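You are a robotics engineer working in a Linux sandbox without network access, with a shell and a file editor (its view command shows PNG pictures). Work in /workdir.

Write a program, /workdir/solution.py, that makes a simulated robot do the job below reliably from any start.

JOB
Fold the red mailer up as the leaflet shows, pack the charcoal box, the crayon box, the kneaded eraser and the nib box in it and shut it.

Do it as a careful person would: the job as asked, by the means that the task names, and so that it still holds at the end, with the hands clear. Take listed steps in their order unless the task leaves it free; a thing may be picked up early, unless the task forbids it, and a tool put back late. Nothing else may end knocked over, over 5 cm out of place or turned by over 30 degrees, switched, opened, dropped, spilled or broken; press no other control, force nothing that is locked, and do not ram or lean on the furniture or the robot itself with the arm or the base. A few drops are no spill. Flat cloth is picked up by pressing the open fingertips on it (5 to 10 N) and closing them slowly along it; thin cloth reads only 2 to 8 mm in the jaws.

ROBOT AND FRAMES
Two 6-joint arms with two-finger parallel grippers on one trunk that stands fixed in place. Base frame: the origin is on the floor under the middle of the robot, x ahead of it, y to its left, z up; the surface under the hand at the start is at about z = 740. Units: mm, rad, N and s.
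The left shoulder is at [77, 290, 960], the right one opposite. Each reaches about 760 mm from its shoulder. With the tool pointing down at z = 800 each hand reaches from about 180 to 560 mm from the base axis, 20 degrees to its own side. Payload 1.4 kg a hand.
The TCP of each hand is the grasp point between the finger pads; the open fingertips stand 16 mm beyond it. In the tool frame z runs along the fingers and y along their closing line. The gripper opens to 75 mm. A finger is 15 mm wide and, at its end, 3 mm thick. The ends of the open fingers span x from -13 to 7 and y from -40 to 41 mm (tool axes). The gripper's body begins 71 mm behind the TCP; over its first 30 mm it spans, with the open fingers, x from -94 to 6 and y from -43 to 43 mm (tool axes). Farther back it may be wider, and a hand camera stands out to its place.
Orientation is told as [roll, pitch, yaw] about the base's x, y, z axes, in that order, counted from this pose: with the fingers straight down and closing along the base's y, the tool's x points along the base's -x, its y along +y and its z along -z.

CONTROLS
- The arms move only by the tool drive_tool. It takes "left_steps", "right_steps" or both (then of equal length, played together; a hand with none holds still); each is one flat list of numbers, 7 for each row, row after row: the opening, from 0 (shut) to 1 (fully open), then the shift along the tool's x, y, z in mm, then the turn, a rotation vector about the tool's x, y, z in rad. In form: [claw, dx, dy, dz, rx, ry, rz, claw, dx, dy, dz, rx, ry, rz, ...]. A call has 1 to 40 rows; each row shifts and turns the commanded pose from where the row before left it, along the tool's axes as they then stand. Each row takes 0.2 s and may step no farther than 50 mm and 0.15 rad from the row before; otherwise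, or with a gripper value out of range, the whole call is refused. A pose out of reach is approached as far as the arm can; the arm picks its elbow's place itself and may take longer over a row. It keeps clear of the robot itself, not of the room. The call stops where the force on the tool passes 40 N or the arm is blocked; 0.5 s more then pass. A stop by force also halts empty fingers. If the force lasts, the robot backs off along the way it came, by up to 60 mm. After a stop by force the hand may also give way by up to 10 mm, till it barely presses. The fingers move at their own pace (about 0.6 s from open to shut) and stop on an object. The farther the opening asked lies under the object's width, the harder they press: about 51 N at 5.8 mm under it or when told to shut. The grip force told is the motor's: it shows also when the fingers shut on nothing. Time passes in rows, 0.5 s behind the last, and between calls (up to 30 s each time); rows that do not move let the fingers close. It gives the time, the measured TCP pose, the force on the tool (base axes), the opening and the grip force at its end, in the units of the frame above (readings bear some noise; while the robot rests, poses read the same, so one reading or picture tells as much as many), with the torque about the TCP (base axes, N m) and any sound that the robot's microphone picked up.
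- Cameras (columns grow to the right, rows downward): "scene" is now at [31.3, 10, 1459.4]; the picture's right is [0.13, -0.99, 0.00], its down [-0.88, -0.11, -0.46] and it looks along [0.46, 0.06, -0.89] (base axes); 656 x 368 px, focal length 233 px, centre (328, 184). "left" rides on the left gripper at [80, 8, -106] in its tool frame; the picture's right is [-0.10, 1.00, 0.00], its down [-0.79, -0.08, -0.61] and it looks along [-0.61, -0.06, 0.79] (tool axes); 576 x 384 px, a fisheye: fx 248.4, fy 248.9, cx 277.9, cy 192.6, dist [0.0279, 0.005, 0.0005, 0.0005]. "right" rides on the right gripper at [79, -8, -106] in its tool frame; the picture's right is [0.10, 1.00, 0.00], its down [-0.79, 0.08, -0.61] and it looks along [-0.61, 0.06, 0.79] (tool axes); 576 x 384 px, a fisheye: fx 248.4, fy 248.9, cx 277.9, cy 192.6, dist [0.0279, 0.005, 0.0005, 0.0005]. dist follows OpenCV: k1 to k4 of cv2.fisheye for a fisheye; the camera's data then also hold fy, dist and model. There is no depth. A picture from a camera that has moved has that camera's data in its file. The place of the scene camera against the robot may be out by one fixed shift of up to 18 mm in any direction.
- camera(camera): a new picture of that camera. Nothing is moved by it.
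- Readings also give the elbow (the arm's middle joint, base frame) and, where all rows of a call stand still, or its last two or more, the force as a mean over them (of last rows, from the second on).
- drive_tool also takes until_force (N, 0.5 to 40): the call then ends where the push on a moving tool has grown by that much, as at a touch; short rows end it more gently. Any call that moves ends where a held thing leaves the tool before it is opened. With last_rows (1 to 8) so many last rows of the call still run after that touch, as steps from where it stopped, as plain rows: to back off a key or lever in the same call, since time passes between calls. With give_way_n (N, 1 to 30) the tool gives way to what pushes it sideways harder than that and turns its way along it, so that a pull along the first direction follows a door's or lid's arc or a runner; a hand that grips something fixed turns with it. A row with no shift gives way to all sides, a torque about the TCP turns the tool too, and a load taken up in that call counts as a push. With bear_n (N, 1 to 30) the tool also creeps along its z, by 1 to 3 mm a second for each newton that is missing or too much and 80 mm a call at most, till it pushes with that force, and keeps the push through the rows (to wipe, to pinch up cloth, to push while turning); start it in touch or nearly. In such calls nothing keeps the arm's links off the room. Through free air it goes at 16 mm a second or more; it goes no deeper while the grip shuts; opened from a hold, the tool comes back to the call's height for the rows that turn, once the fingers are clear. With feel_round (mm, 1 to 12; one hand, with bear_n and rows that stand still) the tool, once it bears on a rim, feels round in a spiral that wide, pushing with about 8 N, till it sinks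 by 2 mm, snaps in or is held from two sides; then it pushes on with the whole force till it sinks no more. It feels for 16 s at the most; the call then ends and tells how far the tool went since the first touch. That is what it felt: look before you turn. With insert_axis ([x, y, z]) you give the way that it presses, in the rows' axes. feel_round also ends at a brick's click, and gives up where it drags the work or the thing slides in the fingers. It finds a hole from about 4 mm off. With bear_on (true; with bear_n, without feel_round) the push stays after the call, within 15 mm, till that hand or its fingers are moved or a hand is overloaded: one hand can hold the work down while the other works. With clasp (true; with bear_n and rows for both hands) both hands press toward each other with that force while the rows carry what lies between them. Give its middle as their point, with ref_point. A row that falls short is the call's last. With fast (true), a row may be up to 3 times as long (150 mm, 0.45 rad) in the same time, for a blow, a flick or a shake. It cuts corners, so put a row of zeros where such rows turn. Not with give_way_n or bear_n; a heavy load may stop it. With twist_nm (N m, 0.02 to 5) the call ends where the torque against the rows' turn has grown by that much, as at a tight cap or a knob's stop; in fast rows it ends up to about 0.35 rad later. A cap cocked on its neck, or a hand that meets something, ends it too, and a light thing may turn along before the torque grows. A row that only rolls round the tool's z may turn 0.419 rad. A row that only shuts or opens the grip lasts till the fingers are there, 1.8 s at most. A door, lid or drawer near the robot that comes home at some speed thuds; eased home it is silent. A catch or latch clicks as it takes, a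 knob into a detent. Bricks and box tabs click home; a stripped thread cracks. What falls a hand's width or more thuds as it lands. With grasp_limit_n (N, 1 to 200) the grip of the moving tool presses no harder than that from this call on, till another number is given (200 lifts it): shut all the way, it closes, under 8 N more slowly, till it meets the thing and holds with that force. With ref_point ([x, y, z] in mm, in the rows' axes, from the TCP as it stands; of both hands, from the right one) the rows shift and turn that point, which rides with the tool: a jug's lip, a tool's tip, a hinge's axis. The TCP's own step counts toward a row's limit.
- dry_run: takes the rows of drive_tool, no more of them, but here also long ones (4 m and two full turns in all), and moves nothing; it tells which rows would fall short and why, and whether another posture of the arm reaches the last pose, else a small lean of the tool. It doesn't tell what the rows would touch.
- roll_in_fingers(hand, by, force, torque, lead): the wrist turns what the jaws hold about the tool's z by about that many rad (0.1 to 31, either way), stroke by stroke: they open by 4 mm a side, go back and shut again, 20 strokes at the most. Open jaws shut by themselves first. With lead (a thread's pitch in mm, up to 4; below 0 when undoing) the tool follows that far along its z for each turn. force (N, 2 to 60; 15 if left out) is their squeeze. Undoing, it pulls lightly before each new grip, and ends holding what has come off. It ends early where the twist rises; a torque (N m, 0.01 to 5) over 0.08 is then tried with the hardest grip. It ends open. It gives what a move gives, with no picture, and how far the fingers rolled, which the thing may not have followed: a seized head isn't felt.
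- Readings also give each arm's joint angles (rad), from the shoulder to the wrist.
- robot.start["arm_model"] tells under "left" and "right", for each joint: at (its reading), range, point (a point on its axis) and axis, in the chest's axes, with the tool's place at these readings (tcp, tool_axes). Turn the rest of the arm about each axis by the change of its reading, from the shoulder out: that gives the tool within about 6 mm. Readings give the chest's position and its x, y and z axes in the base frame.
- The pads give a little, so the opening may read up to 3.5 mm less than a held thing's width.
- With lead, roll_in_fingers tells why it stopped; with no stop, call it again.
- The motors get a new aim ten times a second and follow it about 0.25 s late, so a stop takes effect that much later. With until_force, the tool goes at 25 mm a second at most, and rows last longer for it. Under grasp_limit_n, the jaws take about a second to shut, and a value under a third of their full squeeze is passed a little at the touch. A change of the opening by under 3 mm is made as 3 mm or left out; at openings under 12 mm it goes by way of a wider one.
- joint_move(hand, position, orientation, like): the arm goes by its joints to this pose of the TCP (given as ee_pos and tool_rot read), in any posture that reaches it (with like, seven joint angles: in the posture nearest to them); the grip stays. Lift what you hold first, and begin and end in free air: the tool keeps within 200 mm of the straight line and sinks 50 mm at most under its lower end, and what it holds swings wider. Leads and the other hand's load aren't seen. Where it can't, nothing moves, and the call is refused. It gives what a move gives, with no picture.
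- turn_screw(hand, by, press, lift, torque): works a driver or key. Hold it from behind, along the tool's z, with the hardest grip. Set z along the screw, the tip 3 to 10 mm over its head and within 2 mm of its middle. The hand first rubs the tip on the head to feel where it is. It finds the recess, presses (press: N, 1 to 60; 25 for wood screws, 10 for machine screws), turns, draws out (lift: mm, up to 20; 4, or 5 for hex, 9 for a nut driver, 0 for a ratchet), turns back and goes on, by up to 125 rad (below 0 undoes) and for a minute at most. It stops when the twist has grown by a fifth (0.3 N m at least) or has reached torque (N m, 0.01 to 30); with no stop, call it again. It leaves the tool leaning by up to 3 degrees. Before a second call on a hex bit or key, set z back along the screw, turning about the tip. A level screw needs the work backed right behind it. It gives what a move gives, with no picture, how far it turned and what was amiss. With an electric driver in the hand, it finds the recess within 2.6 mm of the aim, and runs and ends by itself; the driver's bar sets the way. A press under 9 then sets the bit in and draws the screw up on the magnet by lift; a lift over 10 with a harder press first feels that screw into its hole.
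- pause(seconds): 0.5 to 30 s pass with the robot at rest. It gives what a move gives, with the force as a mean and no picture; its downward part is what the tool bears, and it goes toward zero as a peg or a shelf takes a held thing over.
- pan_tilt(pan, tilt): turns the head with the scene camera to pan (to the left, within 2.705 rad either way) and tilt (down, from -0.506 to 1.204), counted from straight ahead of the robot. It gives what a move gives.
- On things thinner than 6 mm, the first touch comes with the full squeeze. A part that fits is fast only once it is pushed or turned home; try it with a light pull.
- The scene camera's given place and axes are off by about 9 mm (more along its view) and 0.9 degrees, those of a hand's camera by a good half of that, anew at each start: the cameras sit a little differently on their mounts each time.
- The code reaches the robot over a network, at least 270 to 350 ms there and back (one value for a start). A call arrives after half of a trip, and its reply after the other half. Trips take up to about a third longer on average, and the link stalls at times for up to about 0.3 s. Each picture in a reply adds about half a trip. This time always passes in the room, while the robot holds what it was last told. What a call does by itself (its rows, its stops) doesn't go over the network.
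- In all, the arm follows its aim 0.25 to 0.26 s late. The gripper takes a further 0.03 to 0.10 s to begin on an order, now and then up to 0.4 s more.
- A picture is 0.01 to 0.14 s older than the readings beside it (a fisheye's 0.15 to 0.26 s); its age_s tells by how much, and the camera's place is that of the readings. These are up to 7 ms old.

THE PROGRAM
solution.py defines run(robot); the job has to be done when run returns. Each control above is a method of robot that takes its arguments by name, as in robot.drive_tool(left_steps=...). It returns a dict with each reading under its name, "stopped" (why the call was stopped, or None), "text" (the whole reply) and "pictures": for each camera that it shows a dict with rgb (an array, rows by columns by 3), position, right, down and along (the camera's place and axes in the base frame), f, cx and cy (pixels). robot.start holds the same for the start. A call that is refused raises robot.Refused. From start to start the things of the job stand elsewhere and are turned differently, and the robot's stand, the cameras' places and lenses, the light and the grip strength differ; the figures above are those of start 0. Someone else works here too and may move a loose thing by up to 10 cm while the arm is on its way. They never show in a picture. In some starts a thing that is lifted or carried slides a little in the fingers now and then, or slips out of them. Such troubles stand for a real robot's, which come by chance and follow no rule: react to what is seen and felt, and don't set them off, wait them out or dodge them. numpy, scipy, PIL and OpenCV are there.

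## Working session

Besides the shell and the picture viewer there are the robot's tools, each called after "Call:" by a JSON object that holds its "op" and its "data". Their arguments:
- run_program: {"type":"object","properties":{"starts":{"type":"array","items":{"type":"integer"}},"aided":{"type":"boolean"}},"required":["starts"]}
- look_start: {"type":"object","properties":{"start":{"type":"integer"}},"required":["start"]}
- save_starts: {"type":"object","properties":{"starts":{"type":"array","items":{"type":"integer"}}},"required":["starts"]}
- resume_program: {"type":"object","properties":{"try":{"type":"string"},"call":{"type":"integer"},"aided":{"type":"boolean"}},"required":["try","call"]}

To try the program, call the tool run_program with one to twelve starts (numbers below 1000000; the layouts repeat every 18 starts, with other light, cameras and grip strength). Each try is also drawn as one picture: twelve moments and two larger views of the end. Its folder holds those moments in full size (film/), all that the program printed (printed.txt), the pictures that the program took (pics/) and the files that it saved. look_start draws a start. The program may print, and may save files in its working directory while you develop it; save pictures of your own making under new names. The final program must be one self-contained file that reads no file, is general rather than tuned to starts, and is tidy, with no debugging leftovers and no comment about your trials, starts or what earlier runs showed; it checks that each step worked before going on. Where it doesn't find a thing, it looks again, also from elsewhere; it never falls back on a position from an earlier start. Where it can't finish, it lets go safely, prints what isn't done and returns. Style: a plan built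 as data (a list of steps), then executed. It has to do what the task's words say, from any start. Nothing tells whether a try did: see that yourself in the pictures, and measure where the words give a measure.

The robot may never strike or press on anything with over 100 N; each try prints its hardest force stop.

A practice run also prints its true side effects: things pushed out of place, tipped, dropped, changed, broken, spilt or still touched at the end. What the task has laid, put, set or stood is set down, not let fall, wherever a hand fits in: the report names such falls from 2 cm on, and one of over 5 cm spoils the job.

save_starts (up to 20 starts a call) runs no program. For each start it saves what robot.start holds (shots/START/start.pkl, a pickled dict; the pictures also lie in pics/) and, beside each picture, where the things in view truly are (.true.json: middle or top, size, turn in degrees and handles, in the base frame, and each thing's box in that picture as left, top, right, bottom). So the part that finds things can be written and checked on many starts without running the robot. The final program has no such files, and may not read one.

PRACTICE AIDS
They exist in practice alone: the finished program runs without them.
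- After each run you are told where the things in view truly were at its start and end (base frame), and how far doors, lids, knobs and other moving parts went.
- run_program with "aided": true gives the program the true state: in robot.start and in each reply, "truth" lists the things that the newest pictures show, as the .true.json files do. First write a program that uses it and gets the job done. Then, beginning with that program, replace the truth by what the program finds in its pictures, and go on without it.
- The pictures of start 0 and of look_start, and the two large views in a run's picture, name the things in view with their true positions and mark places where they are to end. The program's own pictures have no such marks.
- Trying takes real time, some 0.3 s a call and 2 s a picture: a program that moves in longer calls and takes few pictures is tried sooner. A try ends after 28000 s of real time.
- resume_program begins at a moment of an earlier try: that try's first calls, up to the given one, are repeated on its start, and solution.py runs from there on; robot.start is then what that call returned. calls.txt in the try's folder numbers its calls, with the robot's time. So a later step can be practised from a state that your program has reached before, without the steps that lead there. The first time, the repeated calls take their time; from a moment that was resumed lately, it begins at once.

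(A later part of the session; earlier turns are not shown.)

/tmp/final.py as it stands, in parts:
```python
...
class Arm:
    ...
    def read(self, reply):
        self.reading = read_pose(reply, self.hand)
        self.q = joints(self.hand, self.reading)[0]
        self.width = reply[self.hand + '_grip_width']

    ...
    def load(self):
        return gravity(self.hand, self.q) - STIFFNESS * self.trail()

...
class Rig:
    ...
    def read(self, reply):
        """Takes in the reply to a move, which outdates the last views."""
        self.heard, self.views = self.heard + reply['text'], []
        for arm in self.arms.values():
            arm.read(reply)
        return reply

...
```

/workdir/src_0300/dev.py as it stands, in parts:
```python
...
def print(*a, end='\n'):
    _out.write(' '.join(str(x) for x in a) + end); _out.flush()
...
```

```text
truly, at the start (base frame, mm): red mailer middle [409.0, 67.0, 741.0], turned 111.0 degrees; charcoal box middle [368.0, 353.0, 748.0], turned 37.0 degrees; red mailer inside top [405.0, 65.0, 743.0], turned 111.0 degrees; crayon box middle [407.0, -269.0, 748.0], turned 60.0 degrees; kneaded eraser middle [481.0, 293.0, 748.0], turned 76.0 degrees; nib box middle [485.0, -312.0, 748.0], turned -100.0 degrees; red mailer left lid wing middle [302.0, -88.0, 741.0], turned to 0.0 degrees (shut 90.0, open 0.0); red mailer left back ear middle [379.0, -70.0, 741.0], turned to 0.0 degrees (shut 90.0, open 0.0); red mailer lid middle [264.0, 11.0, 741.0], turned to -0.0 degrees (shut 90.0, open 0.0); red mailer left wall top middle [464.0, -78.0, 741.0], turned to -0.0 degrees (shut 90.0, open 0.0); red mailer tuck flap middle [196.0, -15.0, 741.0], turned to -0.0 degrees (shut 90.0, open 0.0); red mailer left outer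 wall middle [453.0, -50.0, 741.0], turned to -0.0 degrees (shut 90.0, open 0.0); red mailer right back ear middle [295.0, 149.0, 741.0], turned to 0.0 degrees (shut 90.0, open 0.0); red mailer back wall middle [336.0, 39.0, 741.0], turned to -0.0 degrees (shut 90.0, open 0.0); red mailer left inner wall middle [474.0, -105.0, 741.0], turned to -0.0 degrees (shut 90.0, open 0.0); red mailer right outer wall middle [364.0, 183.0, 741.0], turned to -0.0 degrees (shut 90.0, open 0.0)
truly, at the end (base frame, mm): red mailer right wall top middle [408.0, -97.0, 794.0], turned to 94.7 degrees (shut 90.0, open 0.0); red mailer right outer wall middle [408.0, -100.0, 768.0], turned to 89.5 degrees (shut 90.0, open 0.0); red mailer left wall top middle [418.0, 93.0, 794.0], turned to 94.9 degrees (shut 90.0, open 0.0); red mailer right inner wall middle [409.0, -93.0, 768.0], turned to 84.5 degrees (shut 90.0, open 0.0); red mailer right lid wing middle [409.0, -89.0, 773.0], turned to 88.8 degrees (shut 90.0, open 0.0); red mailer left outer wall middle [418.0, 96.0, 768.0], turned to 89.5 degrees (shut 90.0, open 0.0); red mailer left inner wall middle [418.0, 89.0, 768.0], turned to 84.3 degrees (shut 90.0, open 0.0); red mailer left lid wing middle [418.0, 84.0, 773.0], turned to 94.0 degrees (shut 90.0, open 0.0); red mailer lid middle [414.0, -2.0, 792.0], turned to 91.3 degrees (shut 90.0, open 0.0); red mailer front wall middle [361.0, 1.0, 768.0], turned to 89.3 degrees (shut 90.0, open 0.0); red mailer tuck flap middle [364.0, 0.0, 767.0], turned to 88.2 degrees (shut 90.0, open 0.0); red mailer back wall middle [464.0, -5.0, 768.0], turned to 91.2 degrees (shut 90.0, open 0.0); straight arm middle [489.0, -671.0, 747.0], turned -84.0 degrees
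truly, parts that move: red mailer left lid wing turns from 90 (shut) to 0 (open) degrees: 0 at the start, 0 to 162.2 on the way, 94 at the end; red mailer left back ear turns from 90 (shut) to 0 (open) degrees: 0 at the start, -52.3 to 139 on the way, 89.4 at the end; red mailer lid turns from 90 (shut) to 0 (open) degrees: -0 at the start, -64.5 to 91.5 on the way, 91.3 at the end; red mailer left wall top turns from 90 (shut) to 0 (open) degrees: -0 at the start, -0 to 95.5 on the way, 94.9 at the end; red mailer tuck flap turns from 90 (shut) to 0 (open) degrees: -0 at the start, -23.9 to 142 on the way, 88.2 at the end; red mailer left outer wall turns from 90 (shut) to 0 (open) degrees: -0 at the start, -0 to 90.5 on the way, 89.5 at the end; red mailer right back ear turns from 90 (shut) to 0 (open) degrees: 0 at the start, -52.3 to 139.9 on the way, 89.4 at the end; red mailer back wall turns from 90 (shut) to 0 (open) degrees: -0 at the start, -0.1 to 152.9 on the way, 91.2 at the end

start 64: the program ran to its end; ended at 1372 s after 468 calls; force stops 3, the hardest at 40 N; side effects: none; picture: runs/105_start64/film.png
truly, at the start (base frame, mm): red mailer middle [431.0, 23.0, 741.0], turned -73.0 degrees; charcoal box middle [423.0, 330.0, 748.0], turned -115.0 degrees; red mailer inside top [435.0, 24.0, 743.0], turned -73.0 degrees; crayon box middle [578.0, -330.0, 748.0], turned 61.0 degrees; kneaded eraser middle [739.0, 170.0, 748.0], turned -16.0 degrees; nib box middle [496.0, -296.0, 748.0], turned 31.0 degrees; red mailer left inner wall middle [377.0, 198.0, 741.0], turned to 0.0 degrees (shut 90.0, open 0.0); red mailer left wall top middle [385.0, 170.0, 741.0], turned to -0.0 degrees (shut 90.0, open 0.0); red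 mailer left outer wall middle [394.0, 142.0, 741.0], turned to -0.0 degrees (shut 90.0, open 0.0); red mailer left front ear middle [323.0, 112.0, 741.0], turned to -0.0 degrees (shut 90.0, open 0.0); red mailer left back ear middle [470.0, 157.0, 741.0], turned to 0.0 degrees (shut 90.0, open 0.0); red mailer front wall middle [357.0, -1.0, 741.0], turned to 0.0 degrees (shut 90.0, open 0.0); red mailer left lid wing middle [548.0, 170.0, 741.0], turned to 0.0 degrees (shut 90.0, open 0.0); red mailer back wall middle [506.0, 46.0, 741.0], turned to -0.0 degrees (shut 90.0, open 0.0); bent leg middle [409.0, -733.0, 751.0], turned -95.0 degrees; red mailer lid middle [579.0, 68.0, 741.0], turned to -0.0 degrees (shut 90.0, open 0.0)
truly, at the end (base frame, mm): red mailer right wall top middle [409.0, -98.0, 794.0], turned to 94.4 degrees (shut 90.0, open 0.0); red mailer left wall top middle [420.0, 92.0, 794.0], turned to 94.7 degrees (shut 90.0, open 0.0); red mailer right outer wall middle [409.0, -101.0, 768.0], turned to 89.5 degrees (shut 90.0, open 0.0); red mailer right inner wall middle [409.0, -94.0, 768.0], turned to 84.8 degrees (shut 90.0, open 0.0); red mailer right lid wing middle [410.0, -90.0, 773.0], turned to 90.2 degrees (shut 90.0, open 0.0); red mailer left outer wall middle [420.0, 95.0, 768.0], turned to 89.5 degrees (shut 90.0, open 0.0); red mailer left inner wall middle [419.0, 88.0, 768.0], turned to 84.5 degrees (shut 90.0, open 0.0); red mailer left lid wing middle [420.0, 83.0, 773.0], turned to 93.8 degrees (shut 90.0, open 0.0); red mailer lid middle [415.0, -3.0, 792.0], turned to 91.2 degrees (shut 90.0, open 0.0); red mailer front wall middle [363.0, 0.0, 768.0], turned to 89.2 degrees (shut 90.0, open 0.0); red mailer tuck flap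 middle [366.0, 0.0, 767.0], turned to 88.3 degrees (shut 90.0, open 0.0); red mailer back wall middle [465.0, -6.0, 768.0], turned to 91.3 degrees (shut 90.0, open 0.0)
truly, parts that move: red mailer left inner wall turns from 90 (shut) to 0 (open) degrees: 0 at the start, 0 to 111 on the way, 84.5 at the end; red mailer left wall top turns from 90 (shut) to 0 (open) degrees: -0 at the start, -0.1 to 94.9 on the way, 94.7 at the end; red mailer left outer wall turns from 90 (shut) to 0 (open) degrees: -0 at the start, -0 to 90.5 on the way, 89.5 at the end; red mailer left front ear turns from 90 (shut) to 0 (open) degrees: -0 at the start, -0 to 144.6 on the way, 89.4 at the end; red mailer left back ear turns from 90 (shut) to 0 (open) degrees: 0 at the start, -26.5 to 141.7 on the way, 89.4 at the end; red mailer front wall turns from 90 (shut) to 0 (open) degrees: 0 at the start, -0.1 to 95.5 on the way, 89.2 at the end; red mailer left lid wing turns from 90 (shut) to 0 (open) degrees: 0 at the start, 0 to 161.9 on the way, 93.8 at the end; red mailer back wall turns from 90 (shut) to 0 (open) degrees: -0 at the start, -0 to 145.7 on the way, 91.3 at the end

start 67: the program ran to its end; ended at 1452 s after 477 calls; force stops 0; side effects: none; picture: runs/105_start67/film.png
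truly, at the start (base frame, mm): red mailer middle [410.0, -9.0, 741.0], turned -172.0 degrees; charcoal box middle [511.0, 219.0, 748.0], turned -67.0 degrees; red mailer inside top [411.0, -13.0, 743.0], turned -172.0 degrees; crayon box middle [605.0, -222.0, 748.0], turned 176.0 degrees; kneaded eraser middle [362.0, 239.0, 748.0], turned -34.0 degrees; nib box middle [453.0, -325.0, 748.0], turned -81.0 degrees; red mailer right front ear middle [283.0, 50.0, 741.0], turned to -0.0 degrees (shut 90.0, open 0.0); red mailer front wall middle [399.0, 68.0, 741.0], turned to 0.0 degrees (shut 90.0, open 0.0); bent leg middle [359.0, -683.0, 751.0], turned -95.0 degrees; red mailer right outer wall middle [286.0, -27.0, 741.0], turned to -0.0 degrees (shut 90.0, open 0.0); red mailer right wall top middle [257.0, -31.0, 741.0], turned to -0.0 degrees (shut 90.0, open 0.0); red mailer right inner wall middle [228.0, -35.0, 741.0], turned to -0.0 degrees (shut 90.0, open 0.0); straight arm middle [489.0, -621.0, 747.0], turned -84.0 degrees; red mailer left front ear middle [515.0, 83.0, 741.0], turned to -0.0 degrees (shut 90.0, open 0.0); red mailer right back ear middle [305.0, -102.0, 741.0], turned to 0.0 degrees (shut 90.0, open 0.0); red mailer back wall middle [421.0, -87.0, 741.0], turned to -0.0 degrees (shut 90.0, open 0.0)
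truly, at the end (base frame, mm): red mailer right wall top middle [395.0, -98.0, 794.0], turned to 93.9 degrees (shut 90.0, open 0.0); red mailer right outer wall middle [395.0, -101.0, 768.0], turned to 89.5 degrees (shut 90.0, open 0.0); red mailer left wall top middle [406.0, 92.0, 794.0], turned to 94.8 degrees (shut 90.0, open 0.0); red mailer right inner wall middle [396.0, -94.0, 768.0], turned to 85.4 degrees (shut 90.0, open 0.0); red mailer right lid wing middle [396.0, -89.0, 773.0], turned to 91.2 degrees (shut 90.0, open 0.0); red mailer left outer wall middle [406.0, 96.0, 768.0], turned to 89.5 degrees (shut 90.0, open 0.0); red mailer left inner wall middle [406.0, 89.0, 768.0], turned to 84.4 degrees (shut 90.0, open 0.0); red mailer left lid wing middle [406.0, 83.0, 773.0], turned to 93.3 degrees (shut 90.0, open 0.0); red mailer lid middle [401.0, -3.0, 792.0], turned to 91.1 degrees (shut 90.0, open 0.0); red mailer front wall middle [349.0, 0.0, 768.0], turned to 89.1 degrees (shut 90.0, open 0.0); red mailer tuck flap middle [352.0, 0.0, 767.0], turned to 88.4 degrees (shut 90.0, open 0.0); red mailer back wall middle [451.0, -5.0, 768.0], turned to 91.3 degrees (shut 90.0, open 0.0); straight arm middle [489.0, -621.0, 747.0], turned -84.0 degrees; bent leg middle [359.0, -683.0, 751.0], turned -95.0 degrees
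truly, parts that move: red mailer right front ear turns from 90 (shut) to 0 (open) degrees: -0 at the start, -0 to 144.4 on the way, 89.4 at the end; red mailer front wall turns from 90 (shut) to 0 (open) degrees: 0 at the start, 0 to 95 on the way, 89.1 at the end; red mailer right outer wall turns from 90 (shut) to 0 (open) degrees: -0 at the start, -0 to 90.5 on the way, 89.5 at the end; red mailer right wall top turns from 90 (shut) to 0 (open) degrees: -0 at the start, -0 to 94.8 on the way, 93.9 at the end; red mailer right inner wall turns from 90 (shut) to 0 (open) degrees: -0 at the start, -0 to 111.1 on the way, 85.4 at the end; red mailer left front ear turns from 90 (shut) to 0 (open) degrees: -0 at the start, -0 to 144.5 on the way, 89.4 at the end; red mailer right back ear turns from 90 (shut) to 0 (open) degrees: 0 at the start, -30.3 to 143.5 on the way, 89.4 at the end; red mailer back wall turns from 90 (shut) to 0 (open) degrees: -0 at the start, -2.1 to 147.3 on the way, 91.3 at the end

start 73: the program ran to its end; ended at 1368 s after 468 calls; force stops 1, the hardest at 40 N; side effects: none; picture: runs/105_start73/film.png
truly, at the start (base frame, mm): red mailer middle [377.0, 3.0, 741.0], turned -87.0 degrees; charcoal box middle [542.0, 316.0, 748.0], turned -117.0 degrees; red mailer inside top [381.0, 3.0, 743.0], turned -87.0 degrees; crayon box middle [357.0, -305.0, 748.0], turned -44.0 degrees; kneaded eraser middle [378.0, 283.0, 748.0], turned 107.0 degrees; nib box middle [585.0, -254.0, 748.0], turned 97.0 degrees; red mailer right wall top middle [384.0, -152.0, 741.0], turned to -0.0 degrees (shut 90.0, open 0.0); red mailer right inner wall middle [386.0, -180.0, 741.0], turned to 0.0 degrees (shut 90.0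, open 0.0); red mailer right outer wall middle [383.0, -122.0, 741.0], turned to -0.0 degrees (shut 90.0, open 0.0); red mailer right front ear middle [306.0, -118.0, 741.0], turned to -0.0 degrees (shut 90.0, open 0.0); red mailer right back ear middle [459.0, -110.0, 741.0], turned to 0.0 degrees (shut 90.0, open 0.0); red mailer front wall middle [299.0, -1.0, 741.0], turned to 0.0 degrees (shut 90.0, open 0.0); red mailer back wall middle [455.0, 7.0, 741.0], turned to -0.0 degrees (shut 90.0, open 0.0); red mailer right lid wing middle [537.0, -95.0, 741.0], turned to 0.0 degrees (shut 90.0, open 0.0); red mailer left front ear middle [295.0, 117.0, 741.0], turned to -0.0 degrees (shut 90.0, open 0.0); red mailer left inner wall middle [368.0, 187.0, 741.0], turned to 0.0 degrees (shut 90.0, open 0.0)
truly, at the end (base frame, mm): red mailer right wall top middle [398.0, -103.0, 794.0], turned to 94.0 degrees (shut 90.0, open 0.0); red mailer left wall top middle [412.0, 87.0, 794.0], turned to 94.7 degrees (shut 90.0, open 0.0); red mailer right outer wall middle [398.0, -106.0, 768.0], turned to 89.5 degrees (shut 90.0, open 0.0); red mailer right inner wall middle [398.0, -99.0, 768.0], turned to 85.2 degrees (shut 90.0, open 0.0); red mailer right lid wing middle [399.0, -95.0, 773.0], turned to 88.8 degrees (shut 90.0, open 0.0); red mailer left outer wall middle [412.0, 90.0, 768.0], turned to 89.5 degrees (shut 90.0, open 0.0); red mailer left inner wall middle [411.0, 83.0, 768.0], turned to 84.5 degrees (shut 90.0, open 0.0); red mailer left lid wing middle [412.0, 78.0, 773.0], turned to 93.8 degrees (shut 90.0, open 0.0); red mailer lid middle [405.0, -8.0, 792.0], turned to 91.3 degrees (shut 90.0, open 0.0); red mailer front wall middle [353.0, -4.0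, 768.0], turned to 89.3 degrees (shut 90.0, open 0.0); red mailer back wall middle [456.0, -12.0, 768.0], turned to 91.2 degrees (shut 90.0, open 0.0); straight arm middle [489.0, -621.0, 747.0], turned -84.0 degrees; bent leg middle [359.0, -683.0, 751.0], turned -95.0 degrees
truly, parts that move: red mailer right wall top turns from 90 (shut) to 0 (open) degrees: -0 at the start, -0 to 98.2 on the way, 94 at the end; red mailer right inner wall turns from 90 (shut) to 0 (open) degrees: 0 at the start, 0 to 111.4 on the way, 85.2 at the end; red mailer right outer wall turns from 90 (shut) to 0 (open) degrees: -0 at the start, -0 to 90.5 on the way, 89.5 at the end; red mailer right front ear turns from 90 (shut) to 0 (open) degrees: -0 at the start, -0 to 146.1 on the way, 89.4 at the end; red mailer right back ear turns from 90 (shut) to 0 (open) degrees: 0 at the start, -27.9 to 140.9 on the way, 89.4 at the end; red mailer front wall turns from 90 (shut) to 0 (open) degrees: 0 at the start, -1.2 to 95 on the way, 89.3 at the end; red mailer back wall turns from 90 (shut) to 0 (open) degrees: -0 at the start, -0 to 146.6 on the way, 91.2 at the end; red mailer right lid wing turns from 90 (shut) to 0 (open) degrees: 0 at the start, 0 to 152.4 on the way, 88.8 at the end

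start 74: the program ran to its end; ended at 1180 s after 416 calls; force stops 0; side effects: none; picture: runs/105_start74/film.png
truly, at the start (base frame, mm): red mailer middle [465.0, 150.0, 741.0], turned -43.0 degrees; charcoal box middle [525.0, 444.0, 748.0], turned 3.0 degrees; red mailer inside top [468.0, 153.0, 743.0], turned -43.0 degrees; crayon box middle [671.0, -55.0, 748.0], turned 101.0 degrees; kneaded eraser middle [395.0, 415.0, 748.0], turned -29.0 degrees; nib box middle [432.0, -204.0, 748.0], turned -159.0 degrees; red mailer left inner wall middle [330.0, 275.0, 741.0], turned to -0.0 degrees (shut 90.0, open 0.0); red mailer left back ear middle [431.0, 286.0, 741.0], turned to 0.0 degrees (shut 90.0, open 0.0); red mailer left wall top middle [352.0, 255.0, 741.0], turned to -0.0 degrees (shut 90.0, open 0.0); red mailer left outer wall middle [373.0, 235.0, 741.0], turned to -0.0 degrees (shut 90.0, open 0.0); red mailer left lid wing middle [493.0, 335.0, 741.0], turned to 0.0 degrees (shut 90.0, open 0.0); red mailer left front ear middle [327.0, 174.0, 741.0], turned to -0.0 degrees (shut 90.0, open 0.0); red mailer back wall middle [518.0, 207.0, 741.0], turned to -0.0 degrees (shut 90.0, open 0.0); red mailer lid middle [570.0, 262.0, 741.0], turned to -0.0 degrees (shut 90.0, open 0.0); bent leg middle [409.0, -583.0, 751.0], turned -95.0 degrees; red mailer front wall middle [412.0, 93.0, 741.0], turned to 0.0 degrees (shut 90.0, open 0.0)
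truly, at the end (base frame, mm): red mailer right wall top middle [403.0, -106.0, 794.0], turned to 94.7 degrees (shut 90.0, open 0.0); red mailer right outer wall middle [402.0, -110.0, 768.0], turned to 89.5 degrees (shut 90.0, open 0.0); red mailer left wall top middle [422.0, 83.0, 794.0], turned to 94.9 degrees (shut 90.0, open 0.0); red mailer right inner wall middle [403.0, -102.0, 768.0], turned to 84.5 degrees (shut 90.0, open 0.0); red mailer right lid wing middle [404.0, -98.0, 773.0], turned to 91.8 degrees (shut 90.0, open 0.0); red mailer left outer wall middle [423.0, 86.0, 768.0], turned to 89.5 degrees (shut 90.0, open 0.0); red mailer left inner wall middle [422.0, 79.0, 768.0], turned to 84.3 degrees (shut 90.0, open 0.0); red mailer left lid wing middle [422.0, 73.0, 773.0], turned to 94.5 degrees (shut 90.0, open 0.0); red mailer lid middle [413.0, -12.0, 792.0], turned to 91.2 degrees (shut 90.0, open 0.0); bent leg middle [409.0, -583.0, 751.0], turned -95.0 degrees; red mailer front wall middle [361.0, -6.0, 768.0], turned to 89.2 degrees (shut 90.0, open 0.0); red mailer tuck flap middle [364.0, -7.0, 767.0], turned to 88.3 degrees (shut 90.0, open 0.0); straight arm middle [539.0, -521.0, 747.0], turned -84.0 degrees; red mailer back wall middle [463.0, -17.0, 768.0], turned to 91.2 degrees (shut 90.0, open 0.0)
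truly, parts that move: red mailer left inner wall turns from 90 (shut) to 0 (open) degrees: -0 at the start, -0.1 to 111 on the way, 84.3 at the end; red mailer left back ear turns from 90 (shut) to 0 (open) degrees: 0 at the start, -25.7 to 142.3 on the way, 89.4 at the end; red mailer left wall top turns from 90 (shut) to 0 (open) degrees: -0 at the start, -0.1 to 95 on the way, 94.9 at the end; red mailer left outer wall turns from 90 (shut) to 0 (open) degrees: -0 at the start, -0 to 90.5 on the way, 89.5 at the end; red mailer left lid wing turns from 90 (shut) to 0 (open) degrees: 0 at the start, 0 to 163.2 on the way, 94.5 at the end; red mailer left front ear turns from 90 (shut) to 0 (open) degrees: -0 at the start, -0 to 146.1 on the way, 89.4 at the end; red mailer back wall turns from 90 (shut) to 0 (open) degrees: -0 at the start, -0 to 145.4 on the way, 91.2 at the end; red mailer lid turns from 90 (shut) to 0 (open) degrees: -0 at the start, -61.2 to 91.4 on the way, 91.2 at the end

start 75: the program ran to its end; ended at 1475 s after 501 calls; force stops 0; side effects: none; picture: runs/105_start75/film.png
truly, at the start (base frame, mm): red mailer middle [354.0, -79.0, 741.0], turned -129.0 degrees; charcoal box middle [334.0, 308.0, 748.0], turned 150.0 degrees; red mailer inside top [358.0, -82.0, 743.0], turned -129.0 degrees; crayon box middle [348.0, -361.0, 748.0], turned 146.0 degrees; kneaded eraser middle [543.0, 112.0, 748.0], turned -139.0 degrees; nib box middle [482.0, -359.0, 748.0], turned 24.0 degrees; red mailer right back ear middle [341.0, -219.0, 741.0], turned to 0.0 degrees (shut 90.0, open 0.0); red mailer right wall top middle [258.0, -200.0, 741.0], turned to -0.0 degrees (shut 90.0, open 0.0); red mailer right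 inner wall middle [240.0, -223.0, 741.0], turned to -0.0 degrees (shut 90.0, open 0.0); red mailer front wall middle [294.0, -31.0, 741.0], turned to 0.0 degrees (shut 90.0, open 0.0); red mailer right outer wall middle [277.0, -177.0, 741.0], turned to -0.0 degrees (shut 90.0, open 0.0); red mailer left front ear middle [368.0, 60.0, 741.0], turned to -0.0 degrees (shut 90.0, open 0.0); red mailer right lid wing middle [410.0, -259.0, 741.0], turned to 0.0 degrees (shut 90.0, open 0.0); red mailer right front ear middle [221.0, -123.0, 741.0], turned to -0.0 degrees (shut 90.0, open 0.0); red mailer back wall middle [416.0, -128.0, 741.0], turned to -0.0 degrees (shut 90.0, open 0.0); red mailer left outer wall middle [432.0, 19.0, 741.0], turned to -0.0 degrees (shut 90.0, open 0.0)
truly, at the end (base frame, mm): red mailer right wall top middle [405.0, -104.0, 794.0], turned to 94.0 degrees (shut 90.0, open 0.0); red mailer right outer wall middle [405.0, -108.0, 768.0], turned to 89.5 degrees (shut 90.0, open 0.0); red mailer left wall top middle [410.0, 86.0, 794.0], turned to 94.5 degrees (shut 90.0, open 0.0); red mailer right inner wall middle [405.0, -100.0, 768.0], turned to 85.2 degrees (shut 90.0, open 0.0); red mailer right lid wing middle [406.0, -96.0, 773.0], turned to 88.8 degrees (shut 90.0, open 0.0); red mailer left outer wall middle [410.0, 89.0, 768.0], turned to 89.5 degrees (shut 90.0, open 0.0); red mailer left inner wall middle [410.0, 82.0, 768.0], turned to 84.7 degrees (shut 90.0, open 0.0); red mailer left lid wing middle [410.0, 76.0, 773.0], turned to 94.6 degrees (shut 90.0, open 0.0); red mailer lid middle [408.0, -9.0, 792.0], turned to 91.0 degrees (shut 90.0, open 0.0); red mailer front wall middle [356.0, -8.0, 768.0], turned to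 89.1 degrees (shut 90.0, open 0.0); red mailer tuck flap middle [359.0, -8.0, 767.0], turned to 88.5 degrees (shut 90.0, open 0.0); red mailer back wall middle [458.0, -10.0, 768.0], turned to 91.4 degrees (shut 90.0, open 0.0); straight arm middle [439.0, -671.0, 747.0], turned -84.0 degrees
truly, parts that move: red mailer right back ear turns from 90 (shut) to 0 (open) degrees: 0 at the start, -65.6 to 140.9 on the way, 89.4 at the end; red mailer right wall top turns from 90 (shut) to 0 (open) degrees: -0 at the start, -0 to 94.7 on the way, 94 at the end; red mailer right inner wall turns from 90 (shut) to 0 (open) degrees: -0 at the start, -0 to 111.3 on the way, 85.2 at the end; red mailer front wall turns from 90 (shut) to 0 (open) degrees: 0 at the start, -1 to 94.6 on the way, 89.1 at the end; red mailer right outer wall turns from 90 (shut) to 0 (open) degrees: -0 at the start, -0 to 90.5 on the way, 89.5 at the end; red mailer left front ear turns from 90 (shut) to 0 (open) degrees: -0 at the start, -0 to 146 on the way, 89.4 at the end; red mailer right lid wing turns from 90 (shut) to 0 (open) degrees: 0 at the start, 0 to 151.6 on the way, 88.8 at the end; red mailer right front ear turns from 90 (shut) to 0 (open) degrees: -0 at the start, -0 to 145.1 on the way, 89.4 at the end

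start 76: the program ran to its end; ended at 1519 s after 518 calls; force stops 1, the hardest at 40 N; side effects: none; picture: runs/105_start76/film.png
truly, at the start (base frame, mm): red mailer middle [486.0, -78.0, 741.0], turned 139.0 degrees; charcoal box middle [588.0, 147.0, 748.0], turned -32.0 degrees; red mailer inside top [484.0, -81.0, 743.0], turned 139.0 degrees; crayon box middle [408.0, -434.0, 748.0], turned -154.0 degrees; kneaded eraser middle [657.0, 52.0, 748.0], turned -87.0 degrees; nib box middle [548.0, -340.0, 748.0], turned 42.0 degrees; red mailer tuck flap middle [339.0, -250.0, 741.0], turned to -0.0 degrees (shut 90.0, open 0.0); red mailer lid middle [386.0, -195.0, 741.0], turned to -0.0 degrees (shut 90.0, open 0.0); red mailer right lid wing middle [305.0, -127.0, 741.0], turned to 0.0 degrees (shut 90.0, open 0.0); red mailer left lid wing middle [466.0, -265.0, 741.0], turned to 0.0 degrees (shut 90.0, open 0.0); red mailer back wall middle [436.0, -137.0, 741.0], turned to -0.0 degrees (shut 90.0, open 0.0); red mailer right back ear middle [347.0, -60.0, 741.0], turned to 0.0 degrees (shut 90.0, open 0.0); red mailer left back ear middle [526.0, -212.0, 741.0], turned to 0.0 degrees (shut 90.0, open 0.0); red mailer right outer wall middle [391.0, 4.0, 741.0], turned to -0.0 degrees (shut 90.0, open 0.0); red mailer right wall top middle [369.0, 23.0, 741.0], turned to -0.0 degrees (shut 90.0, open 0.0); red mailer left outer wall middle [581.0, -159.0, 741.0], turned to -0.0 degrees (shut 90.0, open 0.0)
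truly, at the end (base frame, mm): red mailer right wall top middle [409.0, -100.0, 794.0], turned to 94.6 degrees (shut 90.0, open 0.0); red mailer right outer wall middle [409.0, -104.0, 768.0], turned to 89.5 degrees (shut 90.0, open 0.0); red mailer left wall top middle [414.0, 90.0, 794.0], turned to 94.2 degrees (shut 90.0, open 0.0); red mailer right inner wall middle [409.0, -96.0, 768.0], turned to 84.6 degrees (shut 90.0, open 0.0); red mailer right lid wing middle [410.0, -92.0, 773.0], turned to 88.8 degrees (shut 90.0, open 0.0); red mailer left outer wall middle [414.0, 93.0, 768.0], turned to 89.5 degrees (shut 90.0, open 0.0); red mailer left inner wall middle [414.0, 86.0, 768.0], turned to 85.0 degrees (shut 90.0, open 0.0); red mailer left lid wing middle [415.0, 80.0, 773.0], turned to 94.2 degrees (shut 90.0, open 0.0); red mailer lid middle [412.0, -5.0, 792.0], turned to 91.4 degrees (shut 90.0, open 0.0); red mailer front wall middle [360.0, -4.0, 768.0], turned to 89.3 degrees (shut 90.0, open 0.0); red mailer back wall middle [463.0, -7.0, 768.0], turned to 91.2 degrees (shut 90.0, open 0.0)
truly, parts that move: red mailer tuck flap turns from 90 (shut) to 0 (open) degrees: -0 at the start, -25.7 to 140.8 on the way, 88.1 at the end; red mailer lid turns from 90 (shut) to 0 (open) degrees: -0 at the start, -63 to 91.5 on the way, 91.4 at the end; red mailer right lid wing turns from 90 (shut) to 0 (open) degrees: 0 at the start, 0 to 152 on the way, 88.8 at the end; red mailer left lid wing turns from 90 (shut) to 0 (open) degrees: 0 at the start, 0 to 162.8 on the way, 94.2 at the end; red mailer back wall turns from 90 (shut) to 0 (open) degrees: -0 at the start, -0 to 157.9 on the way, 91.2 at the end; red mailer right back ear turns from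 90 (shut) to 0 (open) degrees: 0 at the start, -68.9 to 137.3 on the way, 89.4 at the end; red mailer left back ear turns from 90 (shut) to 0 (open) degrees: 0 at the start, -68.9 to 142.7 on the way, 89.4 at the end; red mailer right outer wall turns from 90 (shut) to 0 (open) degrees: -0 at the start, -0 to 90.5 on the way, 89.5 at the end

start 77: the program ran to its end; ended at 1298 s after 447 calls; force stops 1, the hardest at 40 N; side effects: none; picture: runs/105_start77/film.png
truly, at the start (base frame, mm): red mailer middle [476.0, 15.0, 741.0], turned -107.0 degrees; charcoal box middle [467.0, 413.0, 748.0], turned -40.0 degrees; red mailer inside top [480.0, 13.0, 743.0], turned -107.0 degrees; crayon box middle [429.0, -323.0, 748.0], turned 6.0 degrees; kneaded eraser middle [482.0, 292.0, 748.0], turned -120.0 degrees; nib box middle [541.0, -182.0, 748.0], turned -127.0 degrees; red mailer right front ear middle [369.0, -75.0, 741.0], turned to -0.0 degrees (shut 90.0, open 0.0); red mailer left front ear middle [437.0, 149.0, 742.0], turned to -0.0 degrees (shut 90.0, open 0.0); red mailer right inner wall middle [422.0, -161.0, 741.0], turned to -0.0 degrees (shut 90.0, open 0.0); red mailer right wall top middle [431.0, -134.0, 741.0], turned to -0.0 degrees (shut 90.0, open 0.0); red mailer right outer wall middle [440.0, -105.0, 741.0], turned to -0.0 degrees (shut 90.0, open 0.0); red mailer left wall top middle [522.0, 163.0, 742.0], turned to -0.0 degrees (shut 90.0, open 0.0); red mailer left inner wall middle [530.0, 190.0, 742.0], turned to -0.0 degrees (shut 90.0, open 0.0); red mailer left outer wall middle [513.0, 134.0, 741.0], turned to -0.0 degrees (shut 90.0, open 0.0); red mailer front wall middle [402.0, 37.0,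 741.0], turned to 0.0 degrees (shut 90.0, open 0.0); red mailer right back ear middle [515.0, -120.0, 741.0], turned to 0.0 degrees (shut 90.0, open 0.0)
truly, at the end (base frame, mm): red mailer right wall top middle [412.0, -101.0, 794.0], turned to 91.1 degrees (shut 90.0, open 0.0); red mailer right outer wall middle [412.0, -105.0, 768.0], turned to 89.5 degrees (shut 90.0, open 0.0); red mailer left wall top middle [423.0, 89.0, 794.0], turned to 94.7 degrees (shut 90.0, open 0.0); red mailer right inner wall middle [412.0, -98.0, 769.0], turned to 88.1 degrees (shut 90.0, open 0.0); red mailer right lid wing middle [413.0, -94.0, 773.0], turned to 89.3 degrees (shut 90.0, open 0.0); red mailer left outer wall middle [423.0, 92.0, 768.0], turned to 89.5 degrees (shut 90.0, open 0.0); red mailer left inner wall middle [422.0, 85.0, 768.0], turned to 84.5 degrees (shut 90.0, open 0.0); red mailer left lid wing middle [423.0, 79.0, 773.0], turned to 93.5 degrees (shut 90.0, open 0.0); red mailer lid middle [418.0, -6.0, 792.0], turned to 91.3 degrees (shut 90.0, open 0.0); red mailer front wall middle [366.0, -4.0, 768.0], turned to 89.2 degrees (shut 90.0, open 0.0); red mailer tuck flap middle [369.0, -4.0, 767.0], turned to 88.2 degrees (shut 90.0, open 0.0); red mailer back wall middle [468.0, -9.0, 768.0], turned to 91.2 degrees (shut 90.0, open 0.0); straight arm middle [539.0, -621.0, 747.0], turned -84.0 degrees; bent leg middle [409.0, -683.0, 751.0], turned -95.0 degrees
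truly, parts that move: red mailer right front ear turns from 90 (shut) to 0 (open) degrees: -0 at the start, -0 to 146 on the way, 89.4 at the end; red mailer left front ear turns from 90 (shut) to 0 (open) degrees: -0 at the start, -0.1 to 143.9 on the way, 89.4 at the end; red mailer right inner wall turns from 90 (shut) to 0 (open) degrees: -0 at the start, -0 to 111.1 on the way, 88.1 at the end; red mailer right wall top turns from 90 (shut) to 0 (open) degrees: -0 at the start, -0 to 91.3 on the way, 91.1 at the end; red mailer right outer wall turns from 90 (shut) to 0 (open) degrees: -0 at the start, -0 to 90.5 on the way, 89.5 at the end; red mailer left wall top turns from 90 (shut) to 0 (open) degrees: -0 at the start, -0.2 to 96 on the way, 94.7 at the end; red mailer left inner wall turns from 90 (shut) to 0 (open) degrees: -0 at the start, -0.1 to 111.2 on the way, 84.5 at the end; red mailer left outer wall turns from 90 (shut) to 0 (open) degrees: -0 at the start, -0.1 to 90.5 on the way, 89.5 at the end

start 78: the program ran to its end; ended at 1236 s after 438 calls; force stops 0; side effects: none; picture: runs/105_start78/film.png
truly, at the start (base frame, mm): red mailer middle [442.0, -68.0, 741.0], turned 85.0 degrees; charcoal box middle [572.0, 246.0, 748.0], turned -21.0 degrees; red mailer inside top [438.0, -68.0, 743.0], turned 85.0 degrees; crayon box middle [498.0, -438.0, 748.0], turned 165.0 degrees; kneaded eraser middle [582.0, 108.0, 748.0], turned 13.0 degrees; nib box middle [353.0, -383.0, 748.0], turned 92.0 degrees; red mailer left back ear middle [355.0, -178.0, 741.0], turned to 0.0 degrees (shut 90.0, open 0.0); red mailer left lid wing middle [278.0, -159.0, 741.0], turned to 0.0 degrees (shut 90.0, open 0.0);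 red mailer left wall top middle [428.0, -222.0, 741.0], turned to -0.0 degrees (shut 90.0, open 0.0); red mailer left inner wall middle [425.0, -251.0, 741.0], turned to 0.0 degrees (shut 90.0, open 0.0); red mailer left outer wall middle [430.0, -193.0, 741.0], turned to -0.0 degrees (shut 90.0, open 0.0); red mailer back wall middle [364.0, -61.0, 741.0], turned to -0.0 degrees (shut 90.0, open 0.0); red mailer lid middle [288.0, -54.0, 741.0], turned to -0.0 degrees (shut 90.0, open 0.0); red mailer left front ear middle [507.0, -192.0, 741.0], turned to -0.0 degrees (shut 90.0, open 0.0); red mailer tuck flap middle [216.0, -47.0, 741.0], turned to -0.0 degrees (shut 90.0, open 0.0); red mailer front wall middle [519.0, -75.0, 741.0], turned to 0.0 degrees (shut 90.0, open 0.0)
truly, at the end (base frame, mm): red mailer right wall top middle [405.0, -105.0, 794.0], turned to 94.0 degrees (shut 90.0, open 0.0); red mailer left wall top middle [411.0, 85.0, 794.0], turned to 94.7 degrees (shut 90.0, open 0.0); red mailer right outer wall middle [405.0, -109.0, 768.0], turned to 89.5 degrees (shut 90.0, open 0.0); red mailer right inner wall middle [405.0, -101.0, 768.0], turned to 85.2 degrees (shut 90.0, open 0.0); red mailer right lid wing middle [406.0, -97.0, 773.0], turned to 90.3 degrees (shut 90.0, open 0.0); red mailer left outer wall middle [411.0, 88.0, 768.0], turned to 89.5 degrees (shut 90.0, open 0.0); red mailer left inner wall middle [410.0, 81.0, 768.0], turned to 84.5 degrees (shut 90.0, open 0.0); red mailer left lid wing middle [411.0, 76.0, 773.0], turned to 93.0 degrees (shut 90.0, open 0.0); red mailer lid middle [408.0, -10.0, 793.0], turned to 91.1 degrees (shut 90.0, open 0.0); red mailer front wall middle [356.0, -9.0, 768.0], turned to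 89.3 degrees (shut 90.0, open 0.0); red mailer tuck flap middle [359.0, -9.0, 767.0], turned to 88.4 degrees (shut 90.0, open 0.0); red mailer back wall middle [459.0, -11.0, 768.0], turned to 91.2 degrees (shut 90.0, open 0.0)
truly, parts that move: red mailer left back ear turns from 90 (shut) to 0 (open) degrees: 0 at the start, -27.9 to 139.4 on the way, 89.4 at the end; red mailer left lid wing turns from 90 (shut) to 0 (open) degrees: 0 at the start, 0 to 160.6 on the way, 93 at the end; red mailer left wall top turns from 90 (shut) to 0 (open) degrees: -0 at the start, -0 to 94.8 on the way, 94.7 at the end; red mailer left inner wall turns from 90 (shut) to 0 (open) degrees: 0 at the start, 0 to 112.4 on the way, 84.5 at the end; red mailer left outer wall turns from 90 (shut) to 0 (open) degrees: -0 at the start, -0.7 to 90.5 on the way, 89.5 at the end; red mailer back wall turns from 90 (shut) to 0 (open) degrees: -0 at the start, -0 to 146.7 on the way, 91.2 at the end; red mailer lid turns from 90 (shut) to 0 (open) degrees: -0 at the start, -60.2 to 91.5 on the way, 91.1 at the end; red mailer left front ear turns from 90 (shut) to 0 (open) degrees: -0 at the start, -0 to 142.5 on the way, 89.4 at the end
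```

```bash
cd /workdir; for d in runs/105_*; do echo "## $d $(tail -2 $d/out.txt | head -1)"; grep -E "^[a-z].*: " $d/out.txt | cut -c1-150 | uniq -c; grep '^==' $d/out.txt | sed 's/== [0-9]* //; s/ t=.*//' | uniq -c | awk '$1>1' | grep -v -E "make room|slide the" ; done; cat tools/packed.py; python tools/packed.py 105
```

```text
## runs/105_start58 DONE
      1 lift the front wall's edge: a move was cut short: stopped in row 7 (right hand): the force on the tool passed its limit at 40 N (the readings are from
## runs/105_start60 DONE
## runs/105_start62 DONE
      2 raise the back wall
## runs/105_start64 DONE
      1 raise the back wall: a move was cut short: stopped in row 7 (right hand): the force on the tool passed its limit at 40 N (the readings are from after 
      2 lift the lid's edge
      2 raise the back wall
## runs/105_start67 DONE
      1 pack the kneaded eraser: the kneaded eraser is not seen where it was
      2 pack the kneaded eraser
## runs/105_start72 DONE
      1 make room: the kneaded eraser is not seen where it was
## runs/105_start73 DONE
## runs/105_start74 DONE
## runs/105_start75 DONE
      1 make room: the kneaded eraser is not seen where it was
      2 raise the back wall
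      2 fold the left back ear in
## runs/105_start76 DONE
      2 raise the back wall
      2 fold the left back ear in
      2 roll the first side wall in
## runs/105_start77 DONE
      1 raise the back wall: a move was cut short: stopped in row 11 (right hand): the force on the tool passed its limit at 40 N (the readings are from after
      2 raise the back wall
## runs/105_start78 DONE
      2 pack the crayon box
      2 shut the lid
import sys;sys.path.insert(0,'/workdir/tools')
from common import *
import re
ims=[]
for d in sorted(glob.glob('/workdir/runs/%s_*'%sys.argv[1])):
    m=re.search(r'== (\d+) shut',open(d+'/out.txt').read())
    if not m or not os.path.exists(d+'/shots.pkl'): print('skip',d);continue
    n,s=[x for x in pickle.load(open(d+'/shots.pkl','rb'))[0] if x[1]['name']=='scene' and x[0]<=int(m[1])][-1]
    im=cv2.resize(cv2.imdecode(s['picture']['rgb'],1)[140:220,275:395,::-1],(576,384),interpolation=cv2.INTER_CUBIC)
    im=(255*(im/255.)**.7).astype(np.uint8);cv2.putText(im,d[-7:],(4,24),0,0.9,(0,255,255),2);ims.append(im)
mont(ims,4,sc=0.5)
```

View /workdir/pics/t.png

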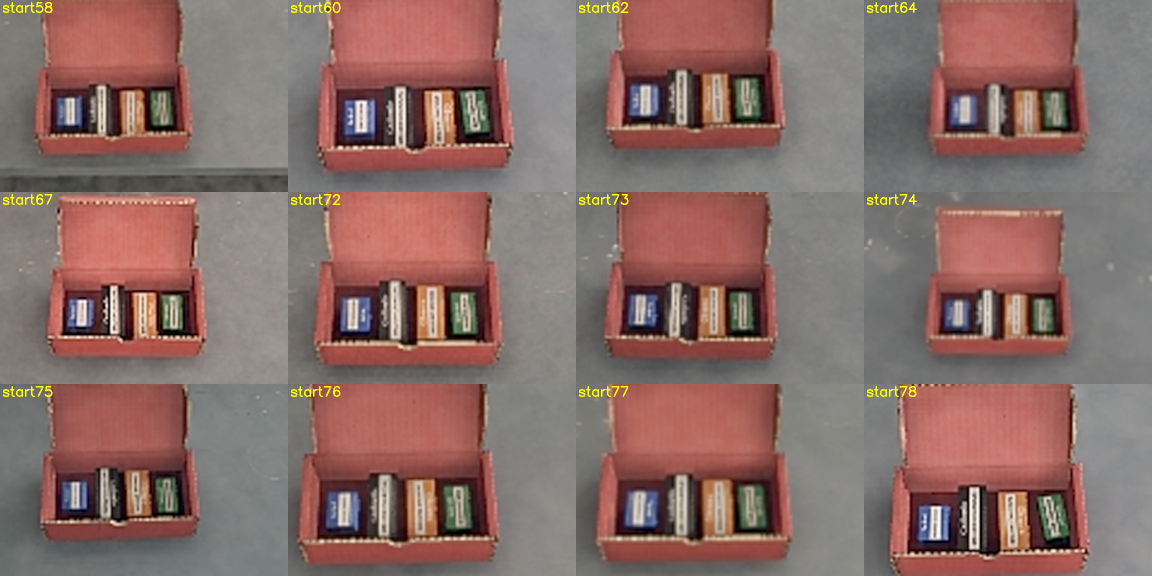

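```bash
cd /workdir && cat tools/calls.py; cat > /tmp/fs.py <<'E'
import sys,glob,pickle,re,numpy as np
for d in sorted(glob.glob('/workdir/runs/10[45]_*')):
    log,_=pickle.load(open(d+'/log.pkl','rb'))
    steps=[(int(m[1]),m[2]) for m in re.finditer(r'== (\d+) (.*) t=',open(d+'/out.txt').read())]
    for i,(name,kw,r) in enumerate(log):
        if r.get('stopped') and 'force' in r['stopped']:
            h='left' if '(left' in r['stopped'] else 'right'
            prev=[l for l in log[:i] if h+'_force' in l[2]][-1][2]
            print(d[-11:],i,[s for n,s in steps if n<=i][-1][:22],{k:len(v)//7 for k,v in kw.items() if 'steps' in k},r['stopped'][11:32],'F',np.round(r[h+'_force']),'before',np.round(prev[h+'_force']),'dpos',np.round(np.subtract(r[h+'_ee_pos'],prev[h+'_ee_pos'])), [l[:150] for l in r['text'].split('\n') if 'backed' in l or 'gave' in l][:1])
E
python /tmp/fs.py; grep -h -A1 "cut short" runs/10[45]_*/out.txt | grep '^ '
```

```text
import sys;sys.path.insert(0,'/workdir/tools')
from common import *
d,log,notes=load(sys.argv[1])
for i in range(int(sys.argv[2]),int(sys.argv[3])+1):
    n,k,x=log[i]
    if 'right_ee_pos' in x:
        print(i,n[:5],'%.1f'%x['time_s'],*['%s%d>%.1f'%(h[0],len(k[h+'_steps'])//7,k[h+'_steps'][-7]*75) for h in ('left','right') if h+'_steps' in k],
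          *['| %s %s F%s w%.1f g%d'%(h[0].upper(),np.round(x[h+'_ee_pos']).astype(int),np.round(x[h+'_force']).astype(int),x[h+'_grip_width'],x[h+'_grasp_force']) for h in ('left','right')],(x['stopped'] or '')[:50])
104_start68 165 raise the back wall {'left_steps': 23} row 23 (right hand):  F [ 1.  0. -0.] before [-2.  0. 21.] dpos [2. 1. 5.] []
104_start68 166 raise the back wall {'right_steps': 7} row 7 (right hand): t F [0. 1. 1.] before [ 1.  0. -0.] dpos [ 1. -1. -0.] []
104_start70 163 raise the back wall {'right_steps': 11} row 11 (right hand):  F [-0.  0.  1.] before [-1.  0.  2.] dpos [-0.  2. -8.] []
105_start58 130 lift the front wall's  {'right_steps': 19} row 7 (right hand): t F [ 1.  0. -1.] before [-2. -7. 22.] dpos [  2. -12.  14.] []
105_start64 159 raise the back wall {'left_steps': 24} row 21 (right hand):  F [1. 1. 0.] before [-1. -0. 21.] dpos [2. 2. 5.] []
105_start64 162 raise the back wall {'left_steps': 26} row 11 (right hand):  F [ 2. -3.  4.] before [ 0.  3. 16.] dpos [3. 0. 8.] []
105_start64 163 raise the back wall {'right_steps': 7} row 7 (right hand): t F [ 3. -1.  4.] before [ 2. -3.  4.] dpos [ 0.  1. -1.] []
105_start73 284 roll the first side wa {'left_steps': 26} row 6 (right hand): t F [ 1. -0.  1.] before [-1. -1. 14.] dpos [1. 3. 2.] []
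105_start76 298 roll the first side wa {'left_steps': 26} row 9 (right hand): t F [-0. -0.  3.] before [ 1.  0. 16.] dpos [3. 1. 3.] []
105_start77 140 raise the back wall {'right_steps': 11} row 11 (right hand):  F [ 1. -0.  0.] before [ 0. -1.  1.] dpos [-1.  0. -9.] []
    ['<lambda>:2027', 'raise_back:1372', 'draw_back_up:1347', 'take:1230']
    ['<lambda>:2027', 'raise_back:1372', 'draw_back_up:1346', 'hold_floor:1332']
    ['<lambda>:2034', 'lift_edge:1309', 'pry:1214', 'go:1010']
    ['<lambda>:2034', 'raise_back:1372', 'draw_back_up:1348', 'go:1010']
    ['<lambda>:2034', 'raise_back:1372', 'draw_back_up:1346', 'hold_floor:1332']
```

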